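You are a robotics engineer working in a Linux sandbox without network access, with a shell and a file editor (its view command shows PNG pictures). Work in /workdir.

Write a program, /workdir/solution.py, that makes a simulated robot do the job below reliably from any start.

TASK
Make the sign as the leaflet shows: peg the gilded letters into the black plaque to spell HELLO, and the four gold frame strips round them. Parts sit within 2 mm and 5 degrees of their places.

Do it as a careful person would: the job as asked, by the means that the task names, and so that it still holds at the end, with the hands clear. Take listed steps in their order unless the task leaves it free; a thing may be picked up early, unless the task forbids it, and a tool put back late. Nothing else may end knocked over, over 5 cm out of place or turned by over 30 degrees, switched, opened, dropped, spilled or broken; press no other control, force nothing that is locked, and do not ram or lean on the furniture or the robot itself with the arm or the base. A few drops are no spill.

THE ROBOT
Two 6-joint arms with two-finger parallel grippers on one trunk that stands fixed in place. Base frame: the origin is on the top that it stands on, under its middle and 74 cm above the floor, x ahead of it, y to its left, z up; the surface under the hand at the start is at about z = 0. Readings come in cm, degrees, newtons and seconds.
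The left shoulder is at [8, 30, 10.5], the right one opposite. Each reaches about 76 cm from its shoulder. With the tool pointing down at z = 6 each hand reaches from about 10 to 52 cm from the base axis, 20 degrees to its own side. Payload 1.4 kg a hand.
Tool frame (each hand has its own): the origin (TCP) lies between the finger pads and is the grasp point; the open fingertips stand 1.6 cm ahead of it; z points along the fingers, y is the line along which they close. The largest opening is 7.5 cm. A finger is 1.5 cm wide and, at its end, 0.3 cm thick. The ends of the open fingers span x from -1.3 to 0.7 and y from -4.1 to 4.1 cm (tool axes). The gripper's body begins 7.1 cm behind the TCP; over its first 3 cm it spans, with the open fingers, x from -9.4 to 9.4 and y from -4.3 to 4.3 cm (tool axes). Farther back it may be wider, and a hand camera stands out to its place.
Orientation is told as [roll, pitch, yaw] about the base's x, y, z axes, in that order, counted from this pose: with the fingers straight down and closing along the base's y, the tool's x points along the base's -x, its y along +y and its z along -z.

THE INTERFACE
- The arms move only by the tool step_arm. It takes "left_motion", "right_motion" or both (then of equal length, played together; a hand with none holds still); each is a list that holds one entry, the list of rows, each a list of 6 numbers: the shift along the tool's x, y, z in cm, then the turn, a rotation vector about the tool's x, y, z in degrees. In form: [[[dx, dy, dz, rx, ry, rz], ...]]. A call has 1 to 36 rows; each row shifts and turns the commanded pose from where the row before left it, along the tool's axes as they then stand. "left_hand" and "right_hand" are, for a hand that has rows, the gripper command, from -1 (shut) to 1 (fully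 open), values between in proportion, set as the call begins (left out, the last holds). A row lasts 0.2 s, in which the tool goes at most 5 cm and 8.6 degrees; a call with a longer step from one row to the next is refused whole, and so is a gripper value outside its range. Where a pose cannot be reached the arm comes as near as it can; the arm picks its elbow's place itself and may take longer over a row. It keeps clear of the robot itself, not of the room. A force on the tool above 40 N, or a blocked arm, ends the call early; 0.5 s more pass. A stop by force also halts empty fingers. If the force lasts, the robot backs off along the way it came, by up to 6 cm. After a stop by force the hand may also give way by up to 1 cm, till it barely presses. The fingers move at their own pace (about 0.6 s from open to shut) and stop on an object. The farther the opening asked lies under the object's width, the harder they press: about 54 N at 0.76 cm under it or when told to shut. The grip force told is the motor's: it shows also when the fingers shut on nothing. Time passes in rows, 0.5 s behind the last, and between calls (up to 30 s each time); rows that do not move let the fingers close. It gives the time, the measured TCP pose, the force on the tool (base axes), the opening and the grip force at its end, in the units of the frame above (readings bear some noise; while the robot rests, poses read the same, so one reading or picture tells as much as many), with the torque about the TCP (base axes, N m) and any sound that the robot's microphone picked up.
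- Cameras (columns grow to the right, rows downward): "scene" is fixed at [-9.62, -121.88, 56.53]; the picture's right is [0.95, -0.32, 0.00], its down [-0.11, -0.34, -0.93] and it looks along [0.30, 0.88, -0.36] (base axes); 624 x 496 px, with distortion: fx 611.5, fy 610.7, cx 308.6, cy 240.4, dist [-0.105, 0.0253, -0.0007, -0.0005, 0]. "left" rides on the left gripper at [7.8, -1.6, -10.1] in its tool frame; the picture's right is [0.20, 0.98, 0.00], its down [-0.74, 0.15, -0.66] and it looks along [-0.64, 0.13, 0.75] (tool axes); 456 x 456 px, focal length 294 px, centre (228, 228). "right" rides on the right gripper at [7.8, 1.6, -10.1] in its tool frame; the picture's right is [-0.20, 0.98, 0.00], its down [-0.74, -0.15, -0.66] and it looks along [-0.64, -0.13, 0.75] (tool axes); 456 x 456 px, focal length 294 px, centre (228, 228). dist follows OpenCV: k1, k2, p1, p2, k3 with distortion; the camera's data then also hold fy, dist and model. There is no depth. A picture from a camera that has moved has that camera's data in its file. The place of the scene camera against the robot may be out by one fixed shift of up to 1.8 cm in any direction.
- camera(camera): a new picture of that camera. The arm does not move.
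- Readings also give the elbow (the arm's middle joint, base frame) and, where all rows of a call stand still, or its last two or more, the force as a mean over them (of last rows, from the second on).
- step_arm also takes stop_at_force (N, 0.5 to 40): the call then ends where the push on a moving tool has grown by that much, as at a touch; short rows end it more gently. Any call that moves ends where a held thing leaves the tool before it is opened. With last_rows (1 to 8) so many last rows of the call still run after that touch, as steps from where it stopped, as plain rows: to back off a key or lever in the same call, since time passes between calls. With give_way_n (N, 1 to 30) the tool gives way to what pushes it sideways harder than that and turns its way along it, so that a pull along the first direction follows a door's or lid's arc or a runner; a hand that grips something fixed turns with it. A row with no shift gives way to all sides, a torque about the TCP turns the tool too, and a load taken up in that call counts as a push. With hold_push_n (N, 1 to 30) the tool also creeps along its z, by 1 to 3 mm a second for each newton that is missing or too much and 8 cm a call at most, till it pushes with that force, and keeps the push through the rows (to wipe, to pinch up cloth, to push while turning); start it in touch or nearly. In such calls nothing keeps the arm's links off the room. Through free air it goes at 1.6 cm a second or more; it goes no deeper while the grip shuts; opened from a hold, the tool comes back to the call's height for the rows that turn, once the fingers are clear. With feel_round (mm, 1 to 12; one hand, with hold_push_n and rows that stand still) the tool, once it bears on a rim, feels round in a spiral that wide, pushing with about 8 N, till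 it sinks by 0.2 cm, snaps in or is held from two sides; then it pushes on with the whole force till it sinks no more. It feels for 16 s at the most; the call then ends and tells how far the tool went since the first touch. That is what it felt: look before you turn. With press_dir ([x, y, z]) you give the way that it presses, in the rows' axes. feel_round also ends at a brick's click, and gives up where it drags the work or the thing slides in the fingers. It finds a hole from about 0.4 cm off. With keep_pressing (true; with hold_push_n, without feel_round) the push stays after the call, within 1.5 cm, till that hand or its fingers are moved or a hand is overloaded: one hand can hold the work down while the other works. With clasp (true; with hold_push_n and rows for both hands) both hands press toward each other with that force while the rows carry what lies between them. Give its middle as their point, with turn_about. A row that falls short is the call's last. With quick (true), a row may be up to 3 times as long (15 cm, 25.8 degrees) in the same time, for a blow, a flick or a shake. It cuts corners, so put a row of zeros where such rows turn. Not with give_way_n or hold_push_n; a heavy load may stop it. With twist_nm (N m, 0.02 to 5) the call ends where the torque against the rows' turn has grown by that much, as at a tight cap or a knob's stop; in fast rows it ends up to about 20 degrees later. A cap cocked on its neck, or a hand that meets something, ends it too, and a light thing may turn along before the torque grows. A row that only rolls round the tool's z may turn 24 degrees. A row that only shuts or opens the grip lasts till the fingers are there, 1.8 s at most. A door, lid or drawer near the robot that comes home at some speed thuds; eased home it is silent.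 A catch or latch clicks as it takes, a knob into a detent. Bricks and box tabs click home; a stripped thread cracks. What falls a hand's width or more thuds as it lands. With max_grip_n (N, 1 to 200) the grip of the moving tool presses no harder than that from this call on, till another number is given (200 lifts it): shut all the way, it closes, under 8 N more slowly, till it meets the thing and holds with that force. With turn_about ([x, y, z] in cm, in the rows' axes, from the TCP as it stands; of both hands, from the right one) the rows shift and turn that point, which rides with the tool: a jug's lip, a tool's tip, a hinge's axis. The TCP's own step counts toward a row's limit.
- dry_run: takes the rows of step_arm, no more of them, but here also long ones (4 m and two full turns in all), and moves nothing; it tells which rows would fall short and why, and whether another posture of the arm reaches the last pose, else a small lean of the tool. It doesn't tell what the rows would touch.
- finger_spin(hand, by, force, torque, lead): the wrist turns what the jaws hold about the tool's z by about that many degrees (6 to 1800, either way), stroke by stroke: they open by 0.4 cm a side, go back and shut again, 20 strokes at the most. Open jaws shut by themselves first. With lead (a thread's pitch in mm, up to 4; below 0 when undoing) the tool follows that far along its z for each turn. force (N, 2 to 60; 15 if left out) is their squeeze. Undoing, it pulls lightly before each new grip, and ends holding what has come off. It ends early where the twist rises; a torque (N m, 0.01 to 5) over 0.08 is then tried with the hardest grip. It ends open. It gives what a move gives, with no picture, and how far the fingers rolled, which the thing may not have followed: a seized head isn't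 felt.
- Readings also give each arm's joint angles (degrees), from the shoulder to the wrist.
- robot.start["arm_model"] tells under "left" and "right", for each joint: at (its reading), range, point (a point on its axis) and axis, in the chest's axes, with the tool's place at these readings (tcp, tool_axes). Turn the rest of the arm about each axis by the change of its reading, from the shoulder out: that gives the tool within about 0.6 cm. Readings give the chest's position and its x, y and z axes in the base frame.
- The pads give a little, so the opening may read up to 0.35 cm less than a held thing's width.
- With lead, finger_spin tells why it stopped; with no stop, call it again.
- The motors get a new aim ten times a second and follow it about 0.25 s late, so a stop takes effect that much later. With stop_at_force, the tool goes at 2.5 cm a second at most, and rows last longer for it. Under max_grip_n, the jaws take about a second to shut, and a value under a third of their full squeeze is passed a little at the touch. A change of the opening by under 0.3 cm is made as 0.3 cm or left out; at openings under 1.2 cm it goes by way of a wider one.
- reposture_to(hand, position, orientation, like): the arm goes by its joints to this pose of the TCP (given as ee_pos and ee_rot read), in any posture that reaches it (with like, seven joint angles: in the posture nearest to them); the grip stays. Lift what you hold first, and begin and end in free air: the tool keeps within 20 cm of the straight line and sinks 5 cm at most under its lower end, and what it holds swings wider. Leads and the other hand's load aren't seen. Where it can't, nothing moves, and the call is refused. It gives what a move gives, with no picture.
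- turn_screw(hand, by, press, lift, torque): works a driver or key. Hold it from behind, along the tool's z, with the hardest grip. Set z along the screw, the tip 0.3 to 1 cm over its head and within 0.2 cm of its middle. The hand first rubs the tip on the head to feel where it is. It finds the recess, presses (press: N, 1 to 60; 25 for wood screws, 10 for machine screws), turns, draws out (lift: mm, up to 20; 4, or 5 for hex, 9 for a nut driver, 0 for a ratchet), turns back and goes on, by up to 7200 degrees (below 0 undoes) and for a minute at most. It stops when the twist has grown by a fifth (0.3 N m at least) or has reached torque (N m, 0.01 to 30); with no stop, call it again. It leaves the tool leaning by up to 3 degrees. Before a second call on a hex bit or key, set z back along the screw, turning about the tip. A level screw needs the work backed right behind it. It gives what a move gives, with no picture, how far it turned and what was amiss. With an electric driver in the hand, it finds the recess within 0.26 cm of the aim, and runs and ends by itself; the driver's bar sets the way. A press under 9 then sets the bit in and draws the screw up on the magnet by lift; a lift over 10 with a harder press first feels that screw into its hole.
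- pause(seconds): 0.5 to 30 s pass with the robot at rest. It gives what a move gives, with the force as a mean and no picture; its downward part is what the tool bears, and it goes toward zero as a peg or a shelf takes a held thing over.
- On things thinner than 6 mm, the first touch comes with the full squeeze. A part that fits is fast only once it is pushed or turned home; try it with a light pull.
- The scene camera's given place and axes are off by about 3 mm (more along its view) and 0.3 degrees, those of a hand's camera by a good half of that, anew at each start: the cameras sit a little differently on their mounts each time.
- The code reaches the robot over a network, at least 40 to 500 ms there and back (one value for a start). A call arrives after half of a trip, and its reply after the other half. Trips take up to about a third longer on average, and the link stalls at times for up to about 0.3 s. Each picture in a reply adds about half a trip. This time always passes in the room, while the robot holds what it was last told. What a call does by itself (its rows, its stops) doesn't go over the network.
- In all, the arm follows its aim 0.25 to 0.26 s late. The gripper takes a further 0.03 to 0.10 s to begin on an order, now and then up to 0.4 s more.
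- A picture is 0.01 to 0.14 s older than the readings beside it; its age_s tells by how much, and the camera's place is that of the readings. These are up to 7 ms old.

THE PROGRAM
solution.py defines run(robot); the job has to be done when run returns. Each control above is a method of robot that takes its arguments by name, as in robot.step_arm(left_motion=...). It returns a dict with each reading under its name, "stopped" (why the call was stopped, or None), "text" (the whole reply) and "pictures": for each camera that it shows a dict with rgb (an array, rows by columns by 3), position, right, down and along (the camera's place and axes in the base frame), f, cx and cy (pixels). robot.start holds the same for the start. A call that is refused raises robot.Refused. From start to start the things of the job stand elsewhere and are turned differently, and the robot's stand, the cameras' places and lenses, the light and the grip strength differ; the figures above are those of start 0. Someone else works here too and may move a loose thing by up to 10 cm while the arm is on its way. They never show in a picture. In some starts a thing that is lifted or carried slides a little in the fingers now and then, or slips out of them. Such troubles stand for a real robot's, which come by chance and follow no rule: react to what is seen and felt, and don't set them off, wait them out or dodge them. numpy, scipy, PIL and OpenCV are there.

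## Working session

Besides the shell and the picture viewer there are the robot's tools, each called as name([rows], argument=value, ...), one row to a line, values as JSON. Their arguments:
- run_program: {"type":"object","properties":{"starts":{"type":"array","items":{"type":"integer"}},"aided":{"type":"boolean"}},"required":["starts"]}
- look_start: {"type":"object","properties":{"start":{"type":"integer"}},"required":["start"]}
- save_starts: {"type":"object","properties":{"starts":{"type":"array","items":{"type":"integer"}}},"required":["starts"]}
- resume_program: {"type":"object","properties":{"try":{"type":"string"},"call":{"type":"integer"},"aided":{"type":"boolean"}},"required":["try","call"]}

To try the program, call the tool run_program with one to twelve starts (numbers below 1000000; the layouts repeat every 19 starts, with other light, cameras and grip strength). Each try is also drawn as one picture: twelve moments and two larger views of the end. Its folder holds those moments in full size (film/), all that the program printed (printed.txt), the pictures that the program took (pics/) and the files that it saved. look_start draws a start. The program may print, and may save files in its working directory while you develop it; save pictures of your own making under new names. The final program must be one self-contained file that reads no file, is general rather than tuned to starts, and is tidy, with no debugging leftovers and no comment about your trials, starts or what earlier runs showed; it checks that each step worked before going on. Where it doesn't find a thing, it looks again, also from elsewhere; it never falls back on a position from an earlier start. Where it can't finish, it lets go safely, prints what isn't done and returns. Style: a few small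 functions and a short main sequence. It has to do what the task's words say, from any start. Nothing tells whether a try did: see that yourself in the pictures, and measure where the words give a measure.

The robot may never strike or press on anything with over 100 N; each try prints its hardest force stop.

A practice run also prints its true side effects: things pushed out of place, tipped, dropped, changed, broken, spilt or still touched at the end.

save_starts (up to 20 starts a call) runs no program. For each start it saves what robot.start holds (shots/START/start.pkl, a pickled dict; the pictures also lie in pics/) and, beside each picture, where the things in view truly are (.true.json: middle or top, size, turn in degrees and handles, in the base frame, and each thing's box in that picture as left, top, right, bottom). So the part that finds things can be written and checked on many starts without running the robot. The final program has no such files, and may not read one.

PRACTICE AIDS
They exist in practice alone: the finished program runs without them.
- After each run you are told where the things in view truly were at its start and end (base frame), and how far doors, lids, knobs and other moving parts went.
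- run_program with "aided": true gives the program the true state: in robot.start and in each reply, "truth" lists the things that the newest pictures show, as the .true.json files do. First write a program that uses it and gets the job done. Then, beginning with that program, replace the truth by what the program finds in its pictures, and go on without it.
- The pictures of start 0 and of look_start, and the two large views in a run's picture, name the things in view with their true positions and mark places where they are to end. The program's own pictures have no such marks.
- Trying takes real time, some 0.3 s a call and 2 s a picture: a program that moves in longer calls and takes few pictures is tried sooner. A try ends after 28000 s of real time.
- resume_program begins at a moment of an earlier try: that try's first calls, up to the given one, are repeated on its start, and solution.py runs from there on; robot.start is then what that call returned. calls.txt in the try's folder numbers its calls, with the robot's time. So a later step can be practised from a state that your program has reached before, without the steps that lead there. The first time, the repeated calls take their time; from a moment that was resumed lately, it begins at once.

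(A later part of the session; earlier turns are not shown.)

```bash
cd /workdir; ls; wc -l src/*.py; cat dev/build.sh
```

```text
__pycache__
dev
pics
runs
shots
solution.py
src
src_ctx2
src_ctx3
src_ctx4
src_ctx5
start0
v
  112 src/a_geometry.py
  186 src/b_shapes.py
  112 src/c_arm.py
  228 src/d_vision.py
  154 src/e_robot.py
  179 src/f_room.py
  118 src/g_calibration.py
  208 src/h_survey.py
  150 src/i_plan.py
  270 src/j_handle.py
  126 src/k_main.py
 1843 total
#!/bin/bash
# [R="dir call"] dev/build.sh [experiment.py] : src/* + experiment + recorder -> solution.py  (R = resume from a checkpoint)
cd /workdir; cat src/*.py "$@" dev/hook.py > solution.py
if [ -n "$R" ]; then set -- $R; echo "RESUME = ('$1', $2)" >> solution.py; fi
python -m py_compile solution.py && wc -l solution.py
```

```bash
cd /workdir; cat src/a_geometry.py src/b_shapes.py src/c_arm.py
```

```text
"""Peg the letters of HELLO and the four frame strips into the black plaque.

Both arms are first calibrated on the plaque's holes. Each loose part is then measured by fitting its
model to hand-camera pictures, picked up, passed from hand to hand where it lies the wrong way up or
out of reach of its place, pegged in and checked. Lengths are in cm and angles in degrees.
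"""
import collections
import contextlib
import copy
import functools
import itertools

import cv2
import numpy as np
from scipy.optimize import least_squares
from scipy.spatial.transform import Rotation

# ---------------------------------------------------------------------------------------- geometry

X, Y, Z = np.eye(3)
norm = np.linalg.norm
RANDOM = np.random.default_rng(0)


class Setback(Exception):
    """A step did not work, so the part has to be looked at afresh."""


def rot(vector):
    vector = np.array(vector, float)
    return Rotation.from_rotvec(vector.reshape(-1, 3), degrees=True).as_matrix().reshape(vector.shape + (3,))


def rotvec(T):
    R = np.asarray(T)[..., :3, :3]
    return Rotation.from_matrix(R.reshape(-1, 3, 3)).as_rotvec(degrees=True).reshape(R.shape[:-1])


def pose(R=np.eye(3), p=(0, 0, 0)):
    T = np.zeros(np.broadcast_shapes(np.shape(R)[:-2], np.shape(p)[:-1]) + (4, 4))
    T[..., :3, :3], T[..., :3, 3], T[..., 3, 3] = R, p, 1
    return T


def shift(p):
    return pose(p=p)


def over(T, height):
    return shift(height * Z) @ T


def twist(x):
    """The pose made of a shift x[:3] and a rotation vector x[3:]."""
    x = np.asarray(x, float)
    return pose(rot(x[..., 3:]), x[..., :3])


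def untwist(T):
    return np.concatenate([T[..., :3, 3], rotvec(T)], -1)


def inv(T):
    R = np.swapaxes(T[..., :3, :3], -1, -2)
    return pose(R, -(R @ T[..., :3, 3:])[..., 0])


def apply(T, points):
    return np.asarray(points, float) @ np.swapaxes(T[..., :3, :3], -1, -2) + T[..., None, :3, 3]


def at(T, point):
    return T[..., :3, :3] @ np.asarray(point, float) + T[..., :3, 3]


def unit(v):
    return v / np.maximum(norm(v, axis=-1, keepdims=True), 1e-9)


def angle(a, b):
    return np.degrees(np.arccos(np.clip((unit(a) * unit(b)).sum(-1), -1, 1)))


def grid(*axes):
    return np.stack(np.meshgrid(*axes, indexing="ij"), -1).reshape(-1, len(axes)).astype(float)


def span(low, high, step):
    return np.linspace(low, high, int(np.ceil((high - low) / step - 1e-6)) + 1)


def box_distance(points, low, high):
    outside = np.maximum(np.asarray(low, points.dtype) - points, points - np.asarray(high, points.dtype))
    x, y, z = np.moveaxis(np.maximum(outside, 0), -1, 0)
    deepest = np.maximum(np.maximum(outside[..., 0], outside[..., 1]), outside[..., 2])
    return np.sqrt(x * x + y * y + z * z) + np.minimum(deepest, 0)


def box_points(low, high, step):
    points = grid(*[span(a, b, step) for a, b in zip(low, high)])
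    return points[box_distance(points, low, high) > -1e-6]


def orientations(step):
    """Rotations spread evenly, about `step` degrees apart."""
    count = int(41253 / step ** 2)
    k = np.arange(count) + 0.5
    turns = [(a, b, c) for a, b in zip(137.508 * k, np.degrees(np.arccos(1 - 2 * k / count)))
             for c in np.arange(0, 360, step)]
    return Rotation.from_euler("ZYZ", turns, degrees=True).as_matrix()


# ------------------------------------------------------------------------------------------- parts
# A part's frame lies in its underside, x along the word and z up; the plaque's lies in its top.

THICK, PEG_LENGTH, PEG_RADIUS, HOLE_RADIUS = 1.4, 0.8, 0.28, 0.33
LETTER_PEGS = [(-1.25, 1.95), (1.25, -1.95)]
HALF_TURN = pose(rot(180 * Z))


def rectangle(x0, y0, x1, y1):
    return [(x0, y0), (x1, y0), (x1, y1), (x0, y1)]


def arc(centre, radius, start, stop, count):
    turns = np.radians(np.linspace(start, stop, count))
    return [(centre[0] + radius * np.cos(t), centre[1] + radius * np.sin(t)) for t in turns]


def circle(centre, radius):
    return arc(centre, radius, 0, 330, 12)


def prism_edges(loop, low, high, step):
    """Samples along the edges of an extruded outline: point, tangent, left and right face normal."""
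    loop = np.c_[loop, np.zeros(len(loop))]
    sides = np.roll(loop, -1, 0) - loop
    normals = np.cross(unit(sides), Z)
    rows = []
    for corner, side, normal, before in zip(loop, sides, normals, np.roll(normals, 1, 0)):
        rise = (high - low) * Z
        for start, along, left, right in ((corner + high * Z, side, Z, normal), (corner + low * Z, side, normal, -Z),
                                          (corner + low * Z, rise, before, normal)):
            count = max(1, round(norm(along) / step))
            rows += [(start + along * (k + 0.5) / count, unit(along), left, right) for k in range(count)]
    return np.array(rows)


class Prism:
    """A convex outline extruded along z."""

    def __init__(self, outline, low, high):
        flat = np.c_[outline, np.zeros(len(outline))]
        normals = np.cross(unit(np.roll(flat, -1, 0) - flat), Z)
        self.corners = np.vstack([flat + low * Z, flat + high * Z])
        self.normals = np.vstack([normals, Z, -Z])
        self.offsets = np.r_[(normals * flat).sum(1), high, -low]

    def moved(self, T):
        other = copy.copy(self)
        other.corners, other.normals = apply(T, self.corners), self.normals @ T[:3, :3].T
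        other.offsets = self.offsets + other.normals @ T[:3, 3]
        return other

    def distance(self, points):
        return (points @ self.normals.T - self.offsets).max(-1)

    def hides(self, points, eye):
        """Whether the prism stands between each point and the eye."""
        gap = self.offsets - 0.01 - points @ self.normals.T
        rate = (eye - points) @ self.normals.T
        reach = gap / np.where(np.abs(rate) < 1e-9, 1e-9, rate)
        return np.where(rate < 0, reach, 0).max(1) < np.where(rate < 0, 1, reach).min(1)


class Shape:
    """A flat part: its outlines, the same cut into convex pieces, its pegs and where to pinch it.

    A pinch is (x, y, closing axis, width); the first `firm` of them are good for pegging the part in.
    """

    def __init__(self, colour, loops, pieces, pegs, pinches=(), firm=0, symmetric=False, heights=(0, THICK)):
        self.colour, self.pinches, self.firm = colour, pinches, firm
        self.twins = [pose(), HALF_TURN] if symmetric else [pose()]
        self.pegs = np.array([(x, y, -PEG_LENGTH) for x, y in pegs])
        self.body = [Prism(piece, *heights) for piece in pieces]
        self.dowels = [Prism(circle(peg, PEG_RADIUS), -PEG_LENGTH, 0) for peg in pegs]
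        self.corners = np.vstack([prism.corners for prism in self.body + self.dowels])
        self.length = np.ptp(self.corners, axis=0).max()
        self.middle = np.mean(heights) * Z
        self.edges = np.vstack([prism_edges(loop, *heights, 0.25 if self.length < 20 else 0.4) for loop in loops]
                               + [prism_edges(circle(peg, PEG_RADIUS), -PEG_LENGTH, 0, 0.25) for peg in pegs])
        self.patches, self.areas = self.surface(loops, *heights)
        self.skin = np.vstack([self.edges[::2, 0], self.corners[::2]])

    def distance(self, points):
        return np.min([prism.distance(points) for prism in self.body + self.dowels], 0)

    def surface(self, loops, low, high):
        """Small patches that make up the body's faces: their middles, and their normals times their areas."""
        cells = grid(*[span(a + 0.28, b - 0.28, 0.65) for a, b in zip(self.corners.min(0), self.corners.max(0))][:2])
        cells = np.c_[cells, np.full(len(cells), (low + high) / 2)]
        cells = cells[self.distance(cells) < 0] * (1, 1, 0)
        area = sum(cv2.contourArea(np.float32(loop), True) for loop in loops) / len(cells)
        rows = [(cell + z * Z, area * way * Z) for cell in cells for z, way in ((low, -1), (high, 1))]
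        for loop in loops:
            for a, b in zip(np.c_[loop, np.zeros(len(loop))], np.roll(np.c_[loop, np.zeros(len(loop))], -1, 0)):
                count = int(norm(b - a) / 0.7) + 1
                rows += [(a + (b - a) * (k + 0.5) / count + (low + part * (high - low)) * Z,
                          np.cross(b - a, Z) * (high - low) / 2 / count) for k in range(count) for part in (0.25, 0.75)]
        return np.moveaxis(np.float32(rows), 1, 0)


def letter_h():
    half = [(-1.8, -2.5), (-0.7, -2.5), (-0.7, -0.55), (0.7, -0.55), (0.7, -2.5), (1.8, -2.5)]
    pieces = [rectangle(-1.8, -2.5, -0.7, 2.5), rectangle(0.7, -2.5, 1.8, 2.5), rectangle(-1, -0.55, 1, 0.55)]
    pinches = [(0, 0, X, 3.6), (-1.25, 0, Y, 5), (1.25, 0, Y, 5), (0, 1.7, X, 3.6), (0, -1.7, X, 3.6),
               (1.25, 1.7, Z, THICK), (-1.25, -1.7, Z, THICK), (1.25, 0, Z, THICK), (-1.25, 0, Z, THICK)]
    return Shape("magenta", [half + [(-x, -y) for x, y in half]], pieces, LETTER_PEGS, pinches, 3, True)


def letter_e():
    half = [(-1.8, -2.5), (1.8, -2.5), (1.8, -1.4), (-0.7, -1.4), (-0.7, -0.55), (1.2, -0.55)]
    pieces = [rectangle(-1.8, -2.5, -0.7, 2.5), rectangle(-1.8, -2.5, 1.8, -1.4), rectangle(-1.8, 1.4, 1.8, 2.5),
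              rectangle(-1.8, -0.55, 1.2, 0.55)]
    pinches = [(0, 0, Y, 5), (-1.1, 0, Y, 5), (1.1, 0, Y, 5), (0, 1.95, X, 3.6), (0, -1.95, X, 3.6),
               (1.1, 1.95, Z, THICK), (-1.25, -1.8, Z, THICK), (-1.25, 0, Z, THICK)]
    return Shape("magenta", [half + [(x, -y) for x, y in half[::-1]]], pieces, LETTER_PEGS, pinches, 3)


def letter_l():
    loop = [(-1.8, -2.5), (1.8, -2.5), (1.8, -1.4), (-0.7, -1.4), (-0.7, 2.5), (-1.8, 2.5)]
    pieces = [rectangle(-1.8, -2.5, -0.7, 2.5), rectangle(-1.8, -2.5, 1.8, -1.4)]
    pinches = [(-1.25, 0.5, X, 1.1), (-1.25, 0, Y, 5), (-1.25, 1.7, X, 1.1), (1.1, -1.95, Y, 1.1),
               (0, -1.95, X, 3.6), (-1.25, -1.8, Z, THICK), (-1.25, 0, Z, THICK)]
    return Shape("magenta", [loop], pieces, LETTER_PEGS, pinches, 2)


def letter_o():
    half = arc((1, 1.7), 0.8, 0, 90, 5) + arc((-1, 1.7), 0.8, 90, 180, 5)
    cap = half + [(-1.8, 1.4), (1.8, 1.4)]
    pieces = [cap, [(-x, -y) for x, y in cap], rectangle(-1.8, -1.7, -0.7, 1.7), rectangle(0.7, -1.7, 1.8, 1.7)]
    loops = [half + [(-x, -y) for x, y in half], rectangle(-0.7, -1.4, 0.7, 1.4)[::-1]]
    pinches = [(0, 0, Y, 5), (0, 0, X, 3.6), (0, 1.2, X, 3.6), (0, -1.2, X, 3.6),
               (0.4, 1.95, Z, THICK), (-0.4, -1.95, Z, THICK), (1.25, 0, Z, THICK), (-1.25, 0, Z, THICK)]
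    return Shape("magenta", loops, pieces, LETTER_PEGS, pinches, 2, True)


def strip(half, peg, firm, other):
    """A mitred strip with its long side toward +y; it is pinched at the `firm` and `other` places.

    Its edges are rounded, so it looks a shade slimmer than it is.
    """
    loop = [(1.21 - half, -0.58), (half - 1.21, -0.58), (half - 0.05, 0.58), (0.05 - half, 0.58)]
    pinches = [(x, 0, Y, 1.2) for x in firm + other]
    pinches += [(x, 0, Z, THICK) for x in firm + other if abs(abs(x) - peg) > 1.3]
    return Shape("gold", [loop], [loop], [(-peg, 0), (peg, 0)], pinches, len(firm), heights=(0.02, THICK - 0.02))


SHAPES = {"H": letter_h(), "E": letter_e(), "L": letter_l(), "O": letter_o(),
          "long strip": strip(14.95, 12, [0], [-3.5, 3.5, -7, 7]),
          "short strip": strip(5.55, 2.2, [0], [-2, 2, -3.7, 3.7])}
SEATS = [(name, shift((4.8 * (k - 2), 0, 0))) for k, name in enumerate("HELLO")]
SEATS += [(name, pose(rot(turn * Z)) @ shift(out * Y))
          for name, out, turns in (("long strip", 5, (0, 180)), ("short strip", 14.4, (90, 270))) for turn in turns]
KIT = collections.Counter(name for name, _ in SEATS)
HOLES = np.vstack([apply(seat, SHAPES[name].pegs) * (1, 1, 0) for name, seat in SEATS])
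PLAQUE = Shape("black", [rectangle(-15, -5.6, 15, 5.6)], [rectangle(-15, -5.6, 15, 5.6)], [], heights=(-1.3, 0))
PLAQUE_TOP = 2.4


class Part:
    """A letter or strip: its pose, its pose in the tool's frame while held, and its seat once pegged in."""

    def __init__(self, name, T):
        self.name, self.shape, self.pose = name, SHAPES[name], T
        self.in_hand = self.width = self.seat = None

    def hulls(self):
        return [apply(self.pose, prism.corners) for prism in self.shape.body + self.shape.dowels]

    def distance(self, points):
        return self.shape.distance(apply(inv(self.pose), points))


def sign_shape(parts):
    """The plaque with the rims of its holes and the parts that are pegged into it, as one shape."""
    sign = copy.copy(PLAQUE)
    rims = np.vstack([prism_edges(circle(hole, HOLE_RADIUS)[::-1], -1, 0, 9)[::3] for hole in HOLES])
    edges = [PLAQUE.edges, rims]
    for part in parts:
        if part.seat is not None:
            edges.append(part.shape.edges @ part.seat[:3, :3].T + np.outer([1, 0, 0, 0], part.seat[:3, 3]))
            sign.body = sign.body + [prism.moved(part.seat) for prism in part.shape.body]
    sign.edges = np.vstack(edges)
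    return sign


# -------------------------------------------------------------------------------------------- arms
# Joints: base yaw, shoulder, elbow, wrist pitch, wrist yaw and roll. A side is 1 (left) or -1 (right).

LINKS = [((0, 0, 0), Z), ((2, 0, 10.5), Y), ((0, 0, 26.4), Y), ((-6, 0, 24.5), Y), ((0, 0, 7.4), X), ((0, 0, 0), Z)]
TCP = np.array([4.4, 0, 16.62])
LIMITS = np.array([[-125, 125], [-70, 110], [22, 170], [-88, 88], [-80, 80], [-118, 118]], float)
WEIGHTS = [(1, (0, 0, 13), 14), (2, (-4, 0, 13), 10), (3, (0, 0, 5), 4.5), (4, (0, 0, 3), 4), (5, (0, 0, 7), 6)]
FINGERS_DOWN = np.diag([-1.0, 1, -1])
OPEN = 7.5
# Sections of a finger along the tool's z: z, back x, front x and thickness.
FINGER = np.array([(-7, -9.4, 1, 3.2), (-5, -6, 1, 2.8), (-3, -3.3, 0.9, 1.6), (-1, -1.7, 0.75, 0.8),
                   (0, -1.1, 0.7, 0.55), (1.5, -0.55, 0.6, 0.3)])
FINGERTIP = np.array([0.67, 0.16, 1.47])


def link_frames(side, q):
    """The frames of the six links and of the tool."""
    q = np.asarray(q, float)
    frames = [shift((6, 30 * side, 0))]
    for k, (origin, axis) in enumerate(LINKS):
        frames.append(frames[-1] @ pose(rot(q[..., k, None] * axis), origin))
    return frames[1:] + [frames[-1] @ shift(TCP)]


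def solve_joints(side, T):
    """The elbow-up joint angles for tool poses; out of reach they break the elbow's limit."""
    R = T[..., :3, :3]
    x, y, z = np.moveaxis(at(T, -TCP) - (6, 30 * side, 10.5), -1, 0)
    yaw = np.arctan2(y, x)
    c, s = np.cos(yaw), np.sin(yaw)
    swing = np.arcsin(np.clip(s * R[..., 0, 2] - c * R[..., 1, 2], -1, 1))
    pitch = (np.arctan2(c * R[..., 0, 2] + s * R[..., 1, 2], R[..., 2, 2]) + 1) % (2 * np.pi) - 1
    out, up = np.hypot(x, y) - 2 - 7.4 * np.sin(pitch), z - 7.4 * np.cos(pitch)
    upper, fore = 26.4, np.hypot(6, 24.5)
    bend = np.arccos(np.clip((out ** 2 + up ** 2 - upper ** 2 - fore ** 2) / (2 * upper * fore), -1, 1))
    shoulder = np.arctan2(out, up) - np.arctan2(fore * np.sin(bend), upper + fore * np.cos(bend))
    elbow = bend + np.arctan2(6, 24.5)
    across = np.stack([c * np.cos(pitch), s * np.cos(pitch), -np.sin(pitch)], -1)
    roll = np.arctan2(-(across * R[..., 1]).sum(-1), (across * R[..., 0]).sum(-1))
    return np.degrees(np.stack([yaw, shoulder, elbow, pitch - shoulder - elbow, swing, roll], -1))


def joint_margin(q):
    return np.minimum(q - LIMITS[:, 0], LIMITS[:, 1] - q).min(-1)


def within_limits(q, margin):
    return np.clip(q, LIMITS[:, 0] + margin, LIMITS[:, 1] - margin)


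def joint_loads(q):
    """Roughly the torque that the arm's weight puts on each joint, in N m."""
    frames = link_frames(1, q)
    return np.stack([sum(np.cross(at(frames[k], centre) - frames[j][..., :3, 3], -weight * Z / 100)
                         * (frames[j][..., :3, :3] @ axis) for k, centre, weight in WEIGHTS if k >= j).sum(-1)
                     for j, (_, axis) in enumerate(LINKS)], -1)


def hand_boxes(side):
    """The rail, the wrist, the camera's stalk and the camera, in the tool's frame."""
    y = -1.8 * side
    return [((-9.6, -5.2, -10.5), (1, 5.2, -6.8)), ((-9.4, -3.2, -21), (-1.2, 3.2, -10)),
            ((-2, y - 0.8, -12.6), (8, y + 1.6, -10.4)), ((6.8, y - 1.8, -13.4), (11, y + 1.8, -9.4))]


def finger_section(z):
    return [np.interp(z, FINGER[:, 0], column) for column in FINGER.T[1:]]


def finger_points(width, coarse=1):
    rows = []
    for z in (1.5, 1, 0.5, 0, -0.6, -1.3, -2, -3, -4, -5, -6, -7)[::coarse]:
        back, front, thick = finger_section(z)
        rows += [(x, sign * (width / 2 + t), z) for x in span(back, front, coarse * max(0.6, -z / 2))
                 for t in (0, thick) for sign in (-1, 1)]
    return np.array(rows)


def finger_hulls(width):
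    """The corners of the fingers' convex pieces, the two tips last."""
    return np.array([[(x, sign * (width / 2 + t), z) for z, back, front, thick in FINGER[k:k + 2]
                      for x in (back, front) for t in (0, thick)] for k in range(len(FINGER) - 1) for sign in (-1, 1)])


@functools.cache
def hand_points(side, width, coarse=1):
    boxes = [box_points(*box, 2.5 + coarse) for box in hand_boxes(side)]
    return np.vstack([finger_points(width, coarse)] + boxes)


def finger_distance(points, width):
    x, y, z = np.moveaxis(points, -1, 0)
    back, front, thick = finger_section(z)
    out = np.abs(y) - width / 2
    gaps = np.array([np.maximum(0.8 * (back - x), x - front), np.maximum(-out, 0.9 * (out - thick)),
                     np.maximum(z - 1.5, -7 - z)])
    return norm(np.maximum(gaps, 0), axis=0) + np.minimum(gaps.max(0), 0)


def body_distance(points, side):
    return np.min([box_distance(points, *box) for box in hand_boxes(side)], 0)


def arm_balls(side, q):
    """Balls round the links behind the hand: their centres, and their radii."""
    frames = link_frames(side, q)
    balls = [(0, (0, 0, 3), 4.7), (1, (0, 0, 0), 4.7), (1, (0, 0, 6), 4), (1, (0, 0, 12), 3.6), (1, (0, 0, 19), 4),
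             (2, (0, 0, 0), 5.5), (2, (-5, 0, 5), 4.5), (2, (-6, 0, 11), 3.5), (2, (-6, 0, 17), 3.5),
             (3, (0, 0, 0), 4.5), (3, (-6.5, 0, 6.5), 4.6), (4, (0, 0, 0), 4)]
    return np.stack([at(frames[k], centre) for k, centre, _ in balls], -2), np.array([r for _, _, r in balls])
```

```bash
cd /workdir; cat src/d_vision.py src/e_robot.py
```

```text
# ------------------------------------------------------------------------------------------ vision


def ramp(value, low, high):
    return np.clip((value - low) / (high - low), 0, 1).astype(np.float32)


def colour_ratios(rgb):
    """log(red / green) and log(green / blue) of each pixel."""
    return -np.diff(np.log(cv2.GaussianBlur(rgb.astype(np.float32), (0, 0), 0.8) + 8), axis=2)


def white_point(rgb):
    """The colour ratios of the grey table and walls."""
    ratios = colour_ratios(rgb)
    grey = (np.abs(ratios) < (0.17, 0.27)).all(2) & (rgb[..., 1] > 70) & (rgb.max(2) < 250)
    return np.median(ratios[grey], 0)


def lookup(image, pixels):
    """The image's values at an array of pixel positions."""
    where = pixels.reshape(-1, pixels.shape[-2], 2).astype(np.float32)
    values = cv2.remap(image, where, None, cv2.INTER_LINEAR, borderMode=cv2.BORDER_REPLICATE)
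    return values.reshape(pixels.shape[:-1] + image.shape[2:])


class View:
    """A hand-camera picture, with where its camera stood and what each pixel looks like."""

    def __init__(self, picture, camera, tool, width, white):
        self.rgb, self.camera, self.tool = picture["rgb"], camera, tool
        self.focal, self.centre = picture["f"], np.array([picture["cx"], picture["cy"]]) - 0.5
        self.image = self.rgb.astype(np.float32)
        red, yellow = np.moveaxis(colour_ratios(self.rgb) - white, 2, 0)
        gilt = yellow - 1.5 * red
        self.maps = {"magenta": ramp(red - yellow, 0.25, 0.75) * ramp(red, 0.1, 0.2),
                     "gold": ramp(gilt, 0.12, 0.3) * ramp(yellow, 0.25, 0.4),
                     "peg": ramp(red, 0.1, 0.2) * ramp(-gilt, -0.04, 0.04) * ramp(yellow - red, -0.45, -0.2),
                     "black": ramp(-red, -0.12, -0.04) * ramp(-self.image[..., 1], -115, -85)}
        self.glare = ramp(self.image.min(2), 215, 235) * ramp(self.image.max(2), 245, 252)
        self.free = np.zeros(self.rgb.shape[:2], np.float32)
        self.free[3:335, 3:-3] = 1
        self.paint(self.free, apply(tool, finger_hulls(width)), 0, 3)

    def votes(self, colour):
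        """What each pixel says for or against a part of that colour; glare says little."""
        return (np.maximum(self.maps[colour], 0.3 * self.glare) - 0.4) * self.free

    def project(self, points):
        local = (np.asarray(points, float) - self.camera[:3, 3]) @ self.camera[:3, :3]
        return local[..., :2] / np.maximum(local[..., 2:], 0.5) * self.focal + self.centre

    def rays(self, pixels):
        flat = (np.asarray(pixels, float) - self.centre) / self.focal
        return unit(np.concatenate([flat, np.ones_like(flat[..., :1])], -1)) @ self.camera[:3, :3].T

    def on_level(self, pixels, height):
        """Where the pixels' rays meet a level plane."""
        rays = self.rays(pixels)
        return self.camera[:3, 3] + rays * (height - self.camera[2, 3]) / np.minimum(rays[..., 2:], -0.05)

    def paint(self, image, hulls, value, margin=0):
        """Fills the outline of each convex set of points."""
        for hull in hulls:
            if (hull - self.camera[:3, 3]).dot(self.camera[:3, 2]).min() > 0.5:
                outline = cv2.convexHull(np.round(self.project(hull) * 16).astype(np.int32))
                cv2.fillConvexPoly(image, outline, value, cv2.LINE_8, 4)
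                if margin:
                    cv2.polylines(image, [outline], True, value, 2 * margin, cv2.LINE_8, 4)
        return image

    def without(self, hulls, margin=3):
        """The same view with these convex things masked out."""
        view = copy.copy(self)
        view.free = self.paint(self.free.copy(), hulls, 0, margin)
        return view


def visible_edges(shape, T, view):
    """Edge samples in sight: place, pixel, pixel normal, and the step in the part's colour across them."""
    point, tangent, left, right = np.moveaxis(shape.edges, 1, 0)
    eye = at(inv(T), view.camera[:3, 3])
    sight = unit(eye - point)
    facing = np.stack([(left * sight).sum(1), (right * sight).sum(1)], 1)
    creased = (left * right).sum(1) < 0.8
    keep = (facing.max(1) > 0) & (creased | (facing.min(1) < 0)) & (np.abs((tangent * sight).sum(1)) < 0.97)
    for prism in shape.body + shape.dowels:
        keep &= ~prism.hides(point, eye)
    place = apply(T, point)
    pixel = view.project(place)
    keep &= lookup(view.free, pixel) > 0.99
    along = unit(view.project(apply(T, point + 0.01 * tangent)) - pixel)
    step = np.diff(ramp(facing, 0.05, 0.3), axis=1)[:, 0] * (point[:, 2] > -1e-6)
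    return place[keep], pixel[keep], (along[:, ::-1] * (-1, 1))[keep], step[keep]


def edge_offsets(view, colour, pixel, normal, step, spread):
    """How far off along its normal each edge shows, how clearly, and how the brightness steps across it.

    A wide spread searches the part's colour map, a narrow one the picture itself.
    """
    offsets = np.arange(-np.ceil(2.5 * spread) - 1.5, np.ceil(2.5 * spread) + 2, 1.0 if spread > 2 else 0.5)
    line = pixel[:, None] + offsets[:, None] * normal[:, None]
    beside = (normal[:, ::-1] * (-1, 1))[:, None]
    if spread > 2:
        strength = np.maximum(np.gradient(lookup(view.maps[colour], line), axis=1) * step[:, None], 0) * 3
        contrast = 0 * strength
    else:
        profile = np.mean([lookup(view.image, line + k * beside) for k in (-1.5, 0, 1.5)], 0)
        change, both = profile[:, 3:] - profile[:, :-3], profile[:, 3:] + profile[:, :-3]
        strength = np.maximum(norm(change, axis=2) - 3, 0) / (25 + 0.25 * profile.mean((1, 2))[:, None])
        contrast = (change ** 3 / (both + 10)).sum(2) / ((change ** 2).sum(2) + 1)
        offsets, line = offsets[1:-2] + 0.25, line[:, 1:-2]
    strength = strength * lookup(view.free, line)
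    padded = np.pad(strength, ((0, 0), (1, 1)), constant_values=np.inf)
    peaks = (strength > padded[:, :-2]) & (strength >= padded[:, 2:])
    merit = np.where(peaks, np.tanh(strength), 0) * np.exp(-0.5 * (offsets / spread) ** 2)
    rows, best = np.arange(len(pixel)), np.clip(merit.argmax(1), 1, len(offsets) - 2)
    before, top, after = (strength[rows, best + k] for k in (-1, 0, 1))
    fraction = np.clip(0.5 * (after - before) / np.maximum(2 * top - before - after, 1e-6), -0.5, 0.5)
    return offsets[best] + fraction * (offsets[1] - offsets[0]), merit.max(1), contrast[rows, best]


SWELL = 1.2  # Blur makes the bright side of an edge swell by this many pixels times the contrast.
FINE, WIDE = (2, 2, 1.5, 1.2, 1, 1), (6, 4, 3, 2, 1.5, 1.2, 1, 1)
Fit = collections.namedtuple("Fit", "pose clarity evidence showing")


def fit_pose(shape, T, views, spreads=WIDE, frame=None, slack=(3, 3, 3, 40, 40, 40), drift=1):
    """Moves a model onto its edges in the views, each of which may be off by `drift` pixels against the others.

    `slack` is how far the pose may be expected to be off, along and about the axes of `frame`.
    """
    frame = shift(at(T, shape.middle)) if frame is None else frame
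    start, views, total = T, [copy.copy(view) for view in views], np.zeros(6 + 2 * len(views))
    prior = np.diag(np.r_[slack, [drift if len(views) > 1 else 1e-3] * 2 * len(views)] ** -2.0)
    for spread in spreads:
        matrix, vector, merits = prior.copy(), -prior @ total, [np.zeros(1)]
        for k, view in enumerate(views):
            place, pixel, normal, step = visible_edges(shape, T, view)
            if len(place) < 6:
                continue
            offset, merit, contrast = edge_offsets(view, shape.colour, pixel, normal, step, spread)
            offset = offset + SWELL * contrast
            moved = apply(frame @ twist(np.eye(6) * 1e-3) @ inv(frame), place)
            slope = np.zeros((len(total), len(place)))
            slope[:6], slope[6 + 2 * k:8 + 2 * k] = ((view.project(moved) - pixel) * normal).sum(2) * 1e3, normal.T
            weighted = slope * merit / spread ** 2
            matrix, vector = matrix + weighted @ slope.T, vector + weighted @ offset
            merits.append(merit)
        change = np.linalg.solve(matrix, vector)
        total = np.r_[untwist(twist(change[:6]) @ twist(total[:6])), total[6:] + change[6:]]
        T = frame @ twist(total[:6]) @ inv(frame) @ start
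        for view, pixels in zip(views, change[6:].reshape(-1, 2)):
            view.centre = view.centre + pixels
    merits, (agreement, showing) = np.concatenate(merits), colour_match(shape, T, views)
    return Fit(T, merits.mean(), (merits - 0.25).sum() / 10 + agreement, showing)


def best_shift(shape, T, view, shifts):
    """The pose, shifted so that the model's edges lie on the strongest edges of the picture."""
    place, _, normal, _ = visible_edges(shape, T, view)
    if len(place) == 0:
        return T
    pixels = view.project(place + shifts[:, None])
    steps = norm(lookup(view.image, pixels + normal) - lookup(view.image, pixels - normal), axis=2)
    return shift(shifts[np.tanh(steps / 30).sum(1).argmax()]) @ T


def sure(fit, margin=0):
    """Whether a fit is to be trusted. Gilding mirrors other colours and shade dulls edges, so either cue may be weak."""
    clear = fit.clarity > 0.3 + margin and 2 * fit.clarity + fit.showing > 1.15 + 3 * margin
    return clear or fit.clarity > 0.17 + margin / 2 and fit.showing > 0.97


def colour_match(shape, T, views):
    """How far the colours bear a pose out, in square cm, and the share of the body that shows its colour."""
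    score = seen = expected = 0.0
    for view in views:
        body, pegs = ([apply(T, prism.corners) for prism in prisms] for prisms in (shape.body, shape.dowels))
        eye = at(inv(T), view.camera[:3, 3])
        labels = np.zeros(view.free.shape, np.uint8)
        for hulls, label in [(pegs, 2), (body, 1)][::1 if eye[2] > 0 else -1]:
            view.paint(labels, hulls, label)
        labels[view.free < 1] = 0
        own = view.votes(shape.colour)[labels == 1]
        wood = np.minimum(view.maps["peg"][labels == 2], 1 - view.maps[shape.colour][labels == 2])
        score += (own.sum() + 2 * (wood - 0.5).sum()) * (norm(eye) / view.focal) ** 2
        seen, expected = seen + (own + 0.4).sum(), expected + (1 - 0.5 * view.glare[labels == 1]).sum()
    return score, seen / max(expected, 150)


def rough_scores(shape, poses, views, maps):
    """For many poses at once, the votes of the pixels that the part would cover."""
    total = 0
    for view, votes in zip(views, maps):
        local = (inv(view.camera) @ poses).astype(np.float32)
        x, y, z = np.moveaxis(local[:, :3, :3] @ shape.patches.T + local[:, :3, 3:], 1, 0)
        facing = np.maximum(unit(inv(local)[:, :3, 3]).astype(np.float32) @ shape.areas.T, 0)
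        pixels = np.stack([x, y], -1) * (view.focal / np.maximum(z[..., None], 0.5)) + view.centre.astype(np.float32)
        total = total + (lookup(votes, pixels) * facing).sum(1)
    return total


def search(shape, poses, views, keep, axes):
    """The best few unlike poses that trial and error makes of these, turning them about the given axes."""
    maps = [cv2.GaussianBlur(view.votes(shape.colour), (0, 0), 2) for view in views]
    spread = np.r_[0.3, 0.3, 0.3, np.multiply(axes, 45 / shape.length)]
    for count, step in ((12, 1), (6, 0.7), (3, 0.5), (2, 0.35), (2, 0.25), (1, 0)):
        poses = poses[np.argsort(-rough_scores(shape, poses, views, maps))[:60 * keep]]
        poses = poses[unlike(shape, poses, count * keep)]
        moves = RANDOM.normal(0, step, (len(poses), 24, 6)) * spread
        moves[:, 0] = 0
        if step:
            poses = (poses[:, None] @ twist(moves)).reshape(-1, 4, 4)
    return poses


def unlike(shape, poses, count):
    """The places in the list of the first poses that are not turned much like an earlier one."""
    chosen, fresh = [], np.ones(len(poses), bool)
    while fresh.any() and len(chosen) < count:
        chosen.append(fresh.argmax())
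        for twin in shape.twins:
            fresh &= (poses[:, :3, :3] * (poses[chosen[-1]] @ twin)[:3, :3]).sum((1, 2)) < 2.75
    return chosen


# ------------------------------------------------------------------------------------------- robot

FRICTION = np.array([0.06, 0.15, 0.14, 0.45, 0.6, 0.57])
# How far an arm may differ from its drawing: base pose, joint zeros, sag per N m and camera mount.
DOUBT = np.repeat([0.7, 0.5, 2, 0.5, 0.15, 0.3, 0.2], [3, 3, 6, 4, 2, 1, 3])


def between(start, goal, count):
    """Poses along the straight way from one pose to another, without the first."""
    parts = np.arange(1, count + 1)[:, None] / count
    return pose(start[:3, :3] @ rot(parts * rotvec(inv(start) @ goal)), start[:3, 3] + parts * (goal - start)[:3, 3])


class Arm:
    """One arm: what its motors read, where that truly puts the hand, and its moves."""

    def __init__(self, robot, name, side):
        self.robot, self.name, self.side = robot, name, side
        self.errors, self.load = np.zeros(len(DOUBT)), None
        self.read(robot.start)
        self.command = self.joints
        picture = robot.start["pictures"][name]
        axes = np.transpose([picture[key] for key in ("right", "down", "along")])
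        self.mount = inv(self.tool()) @ pose(rot(rotvec(axes)), picture["position"])
        self.white = white_point(picture["rgb"])

    def read(self, reply):
        turn = Rotation.from_euler("xyz", reply[self.name + "_ee_rot"], degrees=True).as_matrix()
        self.joints = solve_joints(self.side, pose(turn @ FINGERS_DOWN, reply[self.name + "_ee_pos"]))
        self.width, self.squeeze = reply[self.name + "_grip_width"], reply[self.name + "_grasp_force"]
        self.force = np.array(reply[self.name + "_force"])
        if self.load:
            self.load.pose = self.tool() @ self.load.in_hand

    def slack(self, q):
        return self.errors[6:12] + joint_loads(q) * np.r_[0, self.errors[12:16], 0]

    def tool(self, q=None):
        """The tool's true pose at these joint readings, or at the present ones."""
        q = self.joints if q is None else q
        return twist(self.errors[:6]) @ link_frames(self.side, q + self.slack(q))[-1]

    def camera(self):
        """The camera's true pose in the tool's frame."""
        return self.mount @ twist(self.errors[16:])

    def joints_for(self, T):
        """The joint readings at which the tool truly has this pose."""
        q = solve_joints(self.side, inv(twist(self.errors[:6])) @ T)
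        return q - self.slack(q - self.slack(q))

    def attainable(self, T):
        """The pose, with the fingers leaning outward as far as the wrist's limit demands."""
        across = unit(np.cross(T[:3, 3] - (6, 30 * self.side, 0), Z))
        leaned = pose(rot(np.c_[0:30] * across) @ T[:3, :3], T[:3, 3])
        return leaned[np.argmax(joint_margin(self.joints_for(leaned)) > 0.5)]

    def look(self):
        picture, tool = self.robot.camera(camera=self.name)["pictures"][self.name], self.tool()
        return View(picture, tool @ self.camera(), tool, self.width, self.white)

    def play(self, path, **options):
        """Commands a row for each joint position; returns why the move was cut short, if it was.

        Rows are relative, so the command is kept track of, and corrected by where free moves end.
        """
        tools, expected = link_frames(self.side, np.vstack([self.command, path]))[-1], self.joints
        rows = untwist(inv(tools[:-1]) @ tools[1:])
        for k in range(0, len(rows), 36):
            try:
                reply = self.robot.step_arm(**{self.name + "_motion": [rows[k:k + 36].tolist()]}, **options)
            except self.robot.Refused as refusal:
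                raise Setback(str(refusal)) from refusal
            self.read(reply)
            if reply["stopped"] or "hold_push_n" in options:
                self.command = self.joints
                return reply["stopped"]
        for q in path:
            expected = np.clip(expected, q - FRICTION, q + FRICTION)
        error = 0 * expected if options else self.joints - expected
        self.command = path[-1] + error - 0.5 * np.clip(error, -FRICTION, FRICTION)

    def sweep(self, corners):
        """Moves through joint positions, at a pace that suits the load."""
        corners = np.vstack([self.command] + corners)
        fine = np.vstack([np.linspace(a, b, 100, endpoint=False) for a, b in zip(corners, corners[1:])] + [corners[-1]])
        tools = link_frames(self.side, fine)[-1]
        steps = untwist(inv(tools[:-1]) @ tools[1:])
        rows = np.max([norm(steps[:, :3], axis=1) / 4, norm(steps[:, 3:], axis=1) / 7.5,
                       np.abs(np.diff(fine, axis=0)).max(1) / 9], 0) * (1.3 if self.load else 1)
        clock = np.r_[0, np.cumsum(rows)]
        count = int(clock[-1]) + 2
        ticks = np.r_[np.arange(count - 1) + 0.5, count - 1, count - 1] * clock[-1] / (count - 1)
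        return self.play(np.transpose([np.interp(ticks, clock, column) for column in fine.T]))

    def glide(self, goal, step=1.0, **options):
        """Moves the tool in a straight line, leading each joint by its friction."""
        gap = untwist(inv(self.tool()) @ goal)
        count = int(max(norm(gap[:3]), norm(gap[3:]) / 4) / step) + 1
        path = self.joints_for(between(self.tool(), goal, count))
        leads = [self.command - self.joints]
        for change in np.diff(np.vstack([self.joints, path]), axis=0):
            way = np.sign(change)
            lead = way * np.clip(way * leads[-1], 0.8 * FRICTION, FRICTION + 0.6)
            leads.append(np.where(np.abs(change) > 0.06 / count, lead, leads[-1]))
        return self.play((path + leads[1:])[np.r_[:count, -1]], **options)

    def ease_down(self, goal, aside):
        """Comes down on a pose, each joint arriving from the same side every time so that its play is taken up."""
        path = self.joints_for(shift([aside + 0.9 * Z] * 3 + [aside + 0.5 * Z, aside / 2 + 0.2 * Z, 0 * Z, 0 * Z]) @ goal)
        way = np.where(path[-1] - path[0] > -0.1, 1, -1)
        return self.play(path + way * FRICTION * np.c_[[0, -3, 0, 1, 1, 1, 1]])

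    def settle(self, goal):
        """Nudges the tool until it is at the goal; returns why a nudge was cut short, if one was."""
        for _ in range(6):
            if norm(apply(self.tool() - goal, [0 * X, 3 * X, 3 * Y]), axis=1).max() < 0.15:
                break
            if stopped := self.glide(goal):
                return stopped

    def open_to(self, width):
        self.play([self.command], **{self.name + "_hand": float(np.clip(2 * width / OPEN - 1, -1, 1))})

    def points(self, width=None):
        """Points on the hand and on what it holds, in the tool's frame."""
        points = hand_points(self.side, round(width or self.width, 1), 3)
        return np.vstack([points, apply(self.load.in_hand, self.load.shape.skin[::3])]) if self.load else points

    def hulls(self):
        """The corners of the convex pieces of the hand."""
        boxes = [grid(*np.transpose(box)) for box in hand_boxes(self.side)]
        return [apply(self.tool(), hull) for hull in [*boxes, *finger_hulls(self.width)]]

    def masked(self, view, part):
        """Another camera's view, without the places at which this hand hides the part."""
        points = apply(part.pose, np.vstack([part.shape.skin, part.shape.patches]))
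        lines = points[:, None] + unit(view.camera[:3, 3] - points)[:, None] * np.c_[0:14:0.35]
        local = apply(inv(self.tool()), lines)
        hidden = (np.minimum(finger_distance(local, self.width), body_distance(local, self.side)) < 0.1).any(1)
        return view.without(points[hidden, None] + grid(*[[-0.25, 0.25]] * 3), 2)

    def distance(self, points):
        """How far points are from this arm and what it holds."""
        frame = inv(self.tool())
        local = apply(frame, points.reshape(-1, 3)).astype(np.float32)
        centres, radii = arm_balls(self.side, self.joints + self.errors[6:12])
        gaps = [norm(local - np.float32(centre), axis=1) - radius for centre, radius in zip(apply(frame, centres), radii)]
        gaps += [body_distance(local, self.side), finger_distance(local, self.width)]
        if self.load:
            gaps.append(self.load.shape.distance(apply(inv(self.load.in_hand), local)))
        return np.min(gaps, 0).reshape(points.shape[:-1])
```

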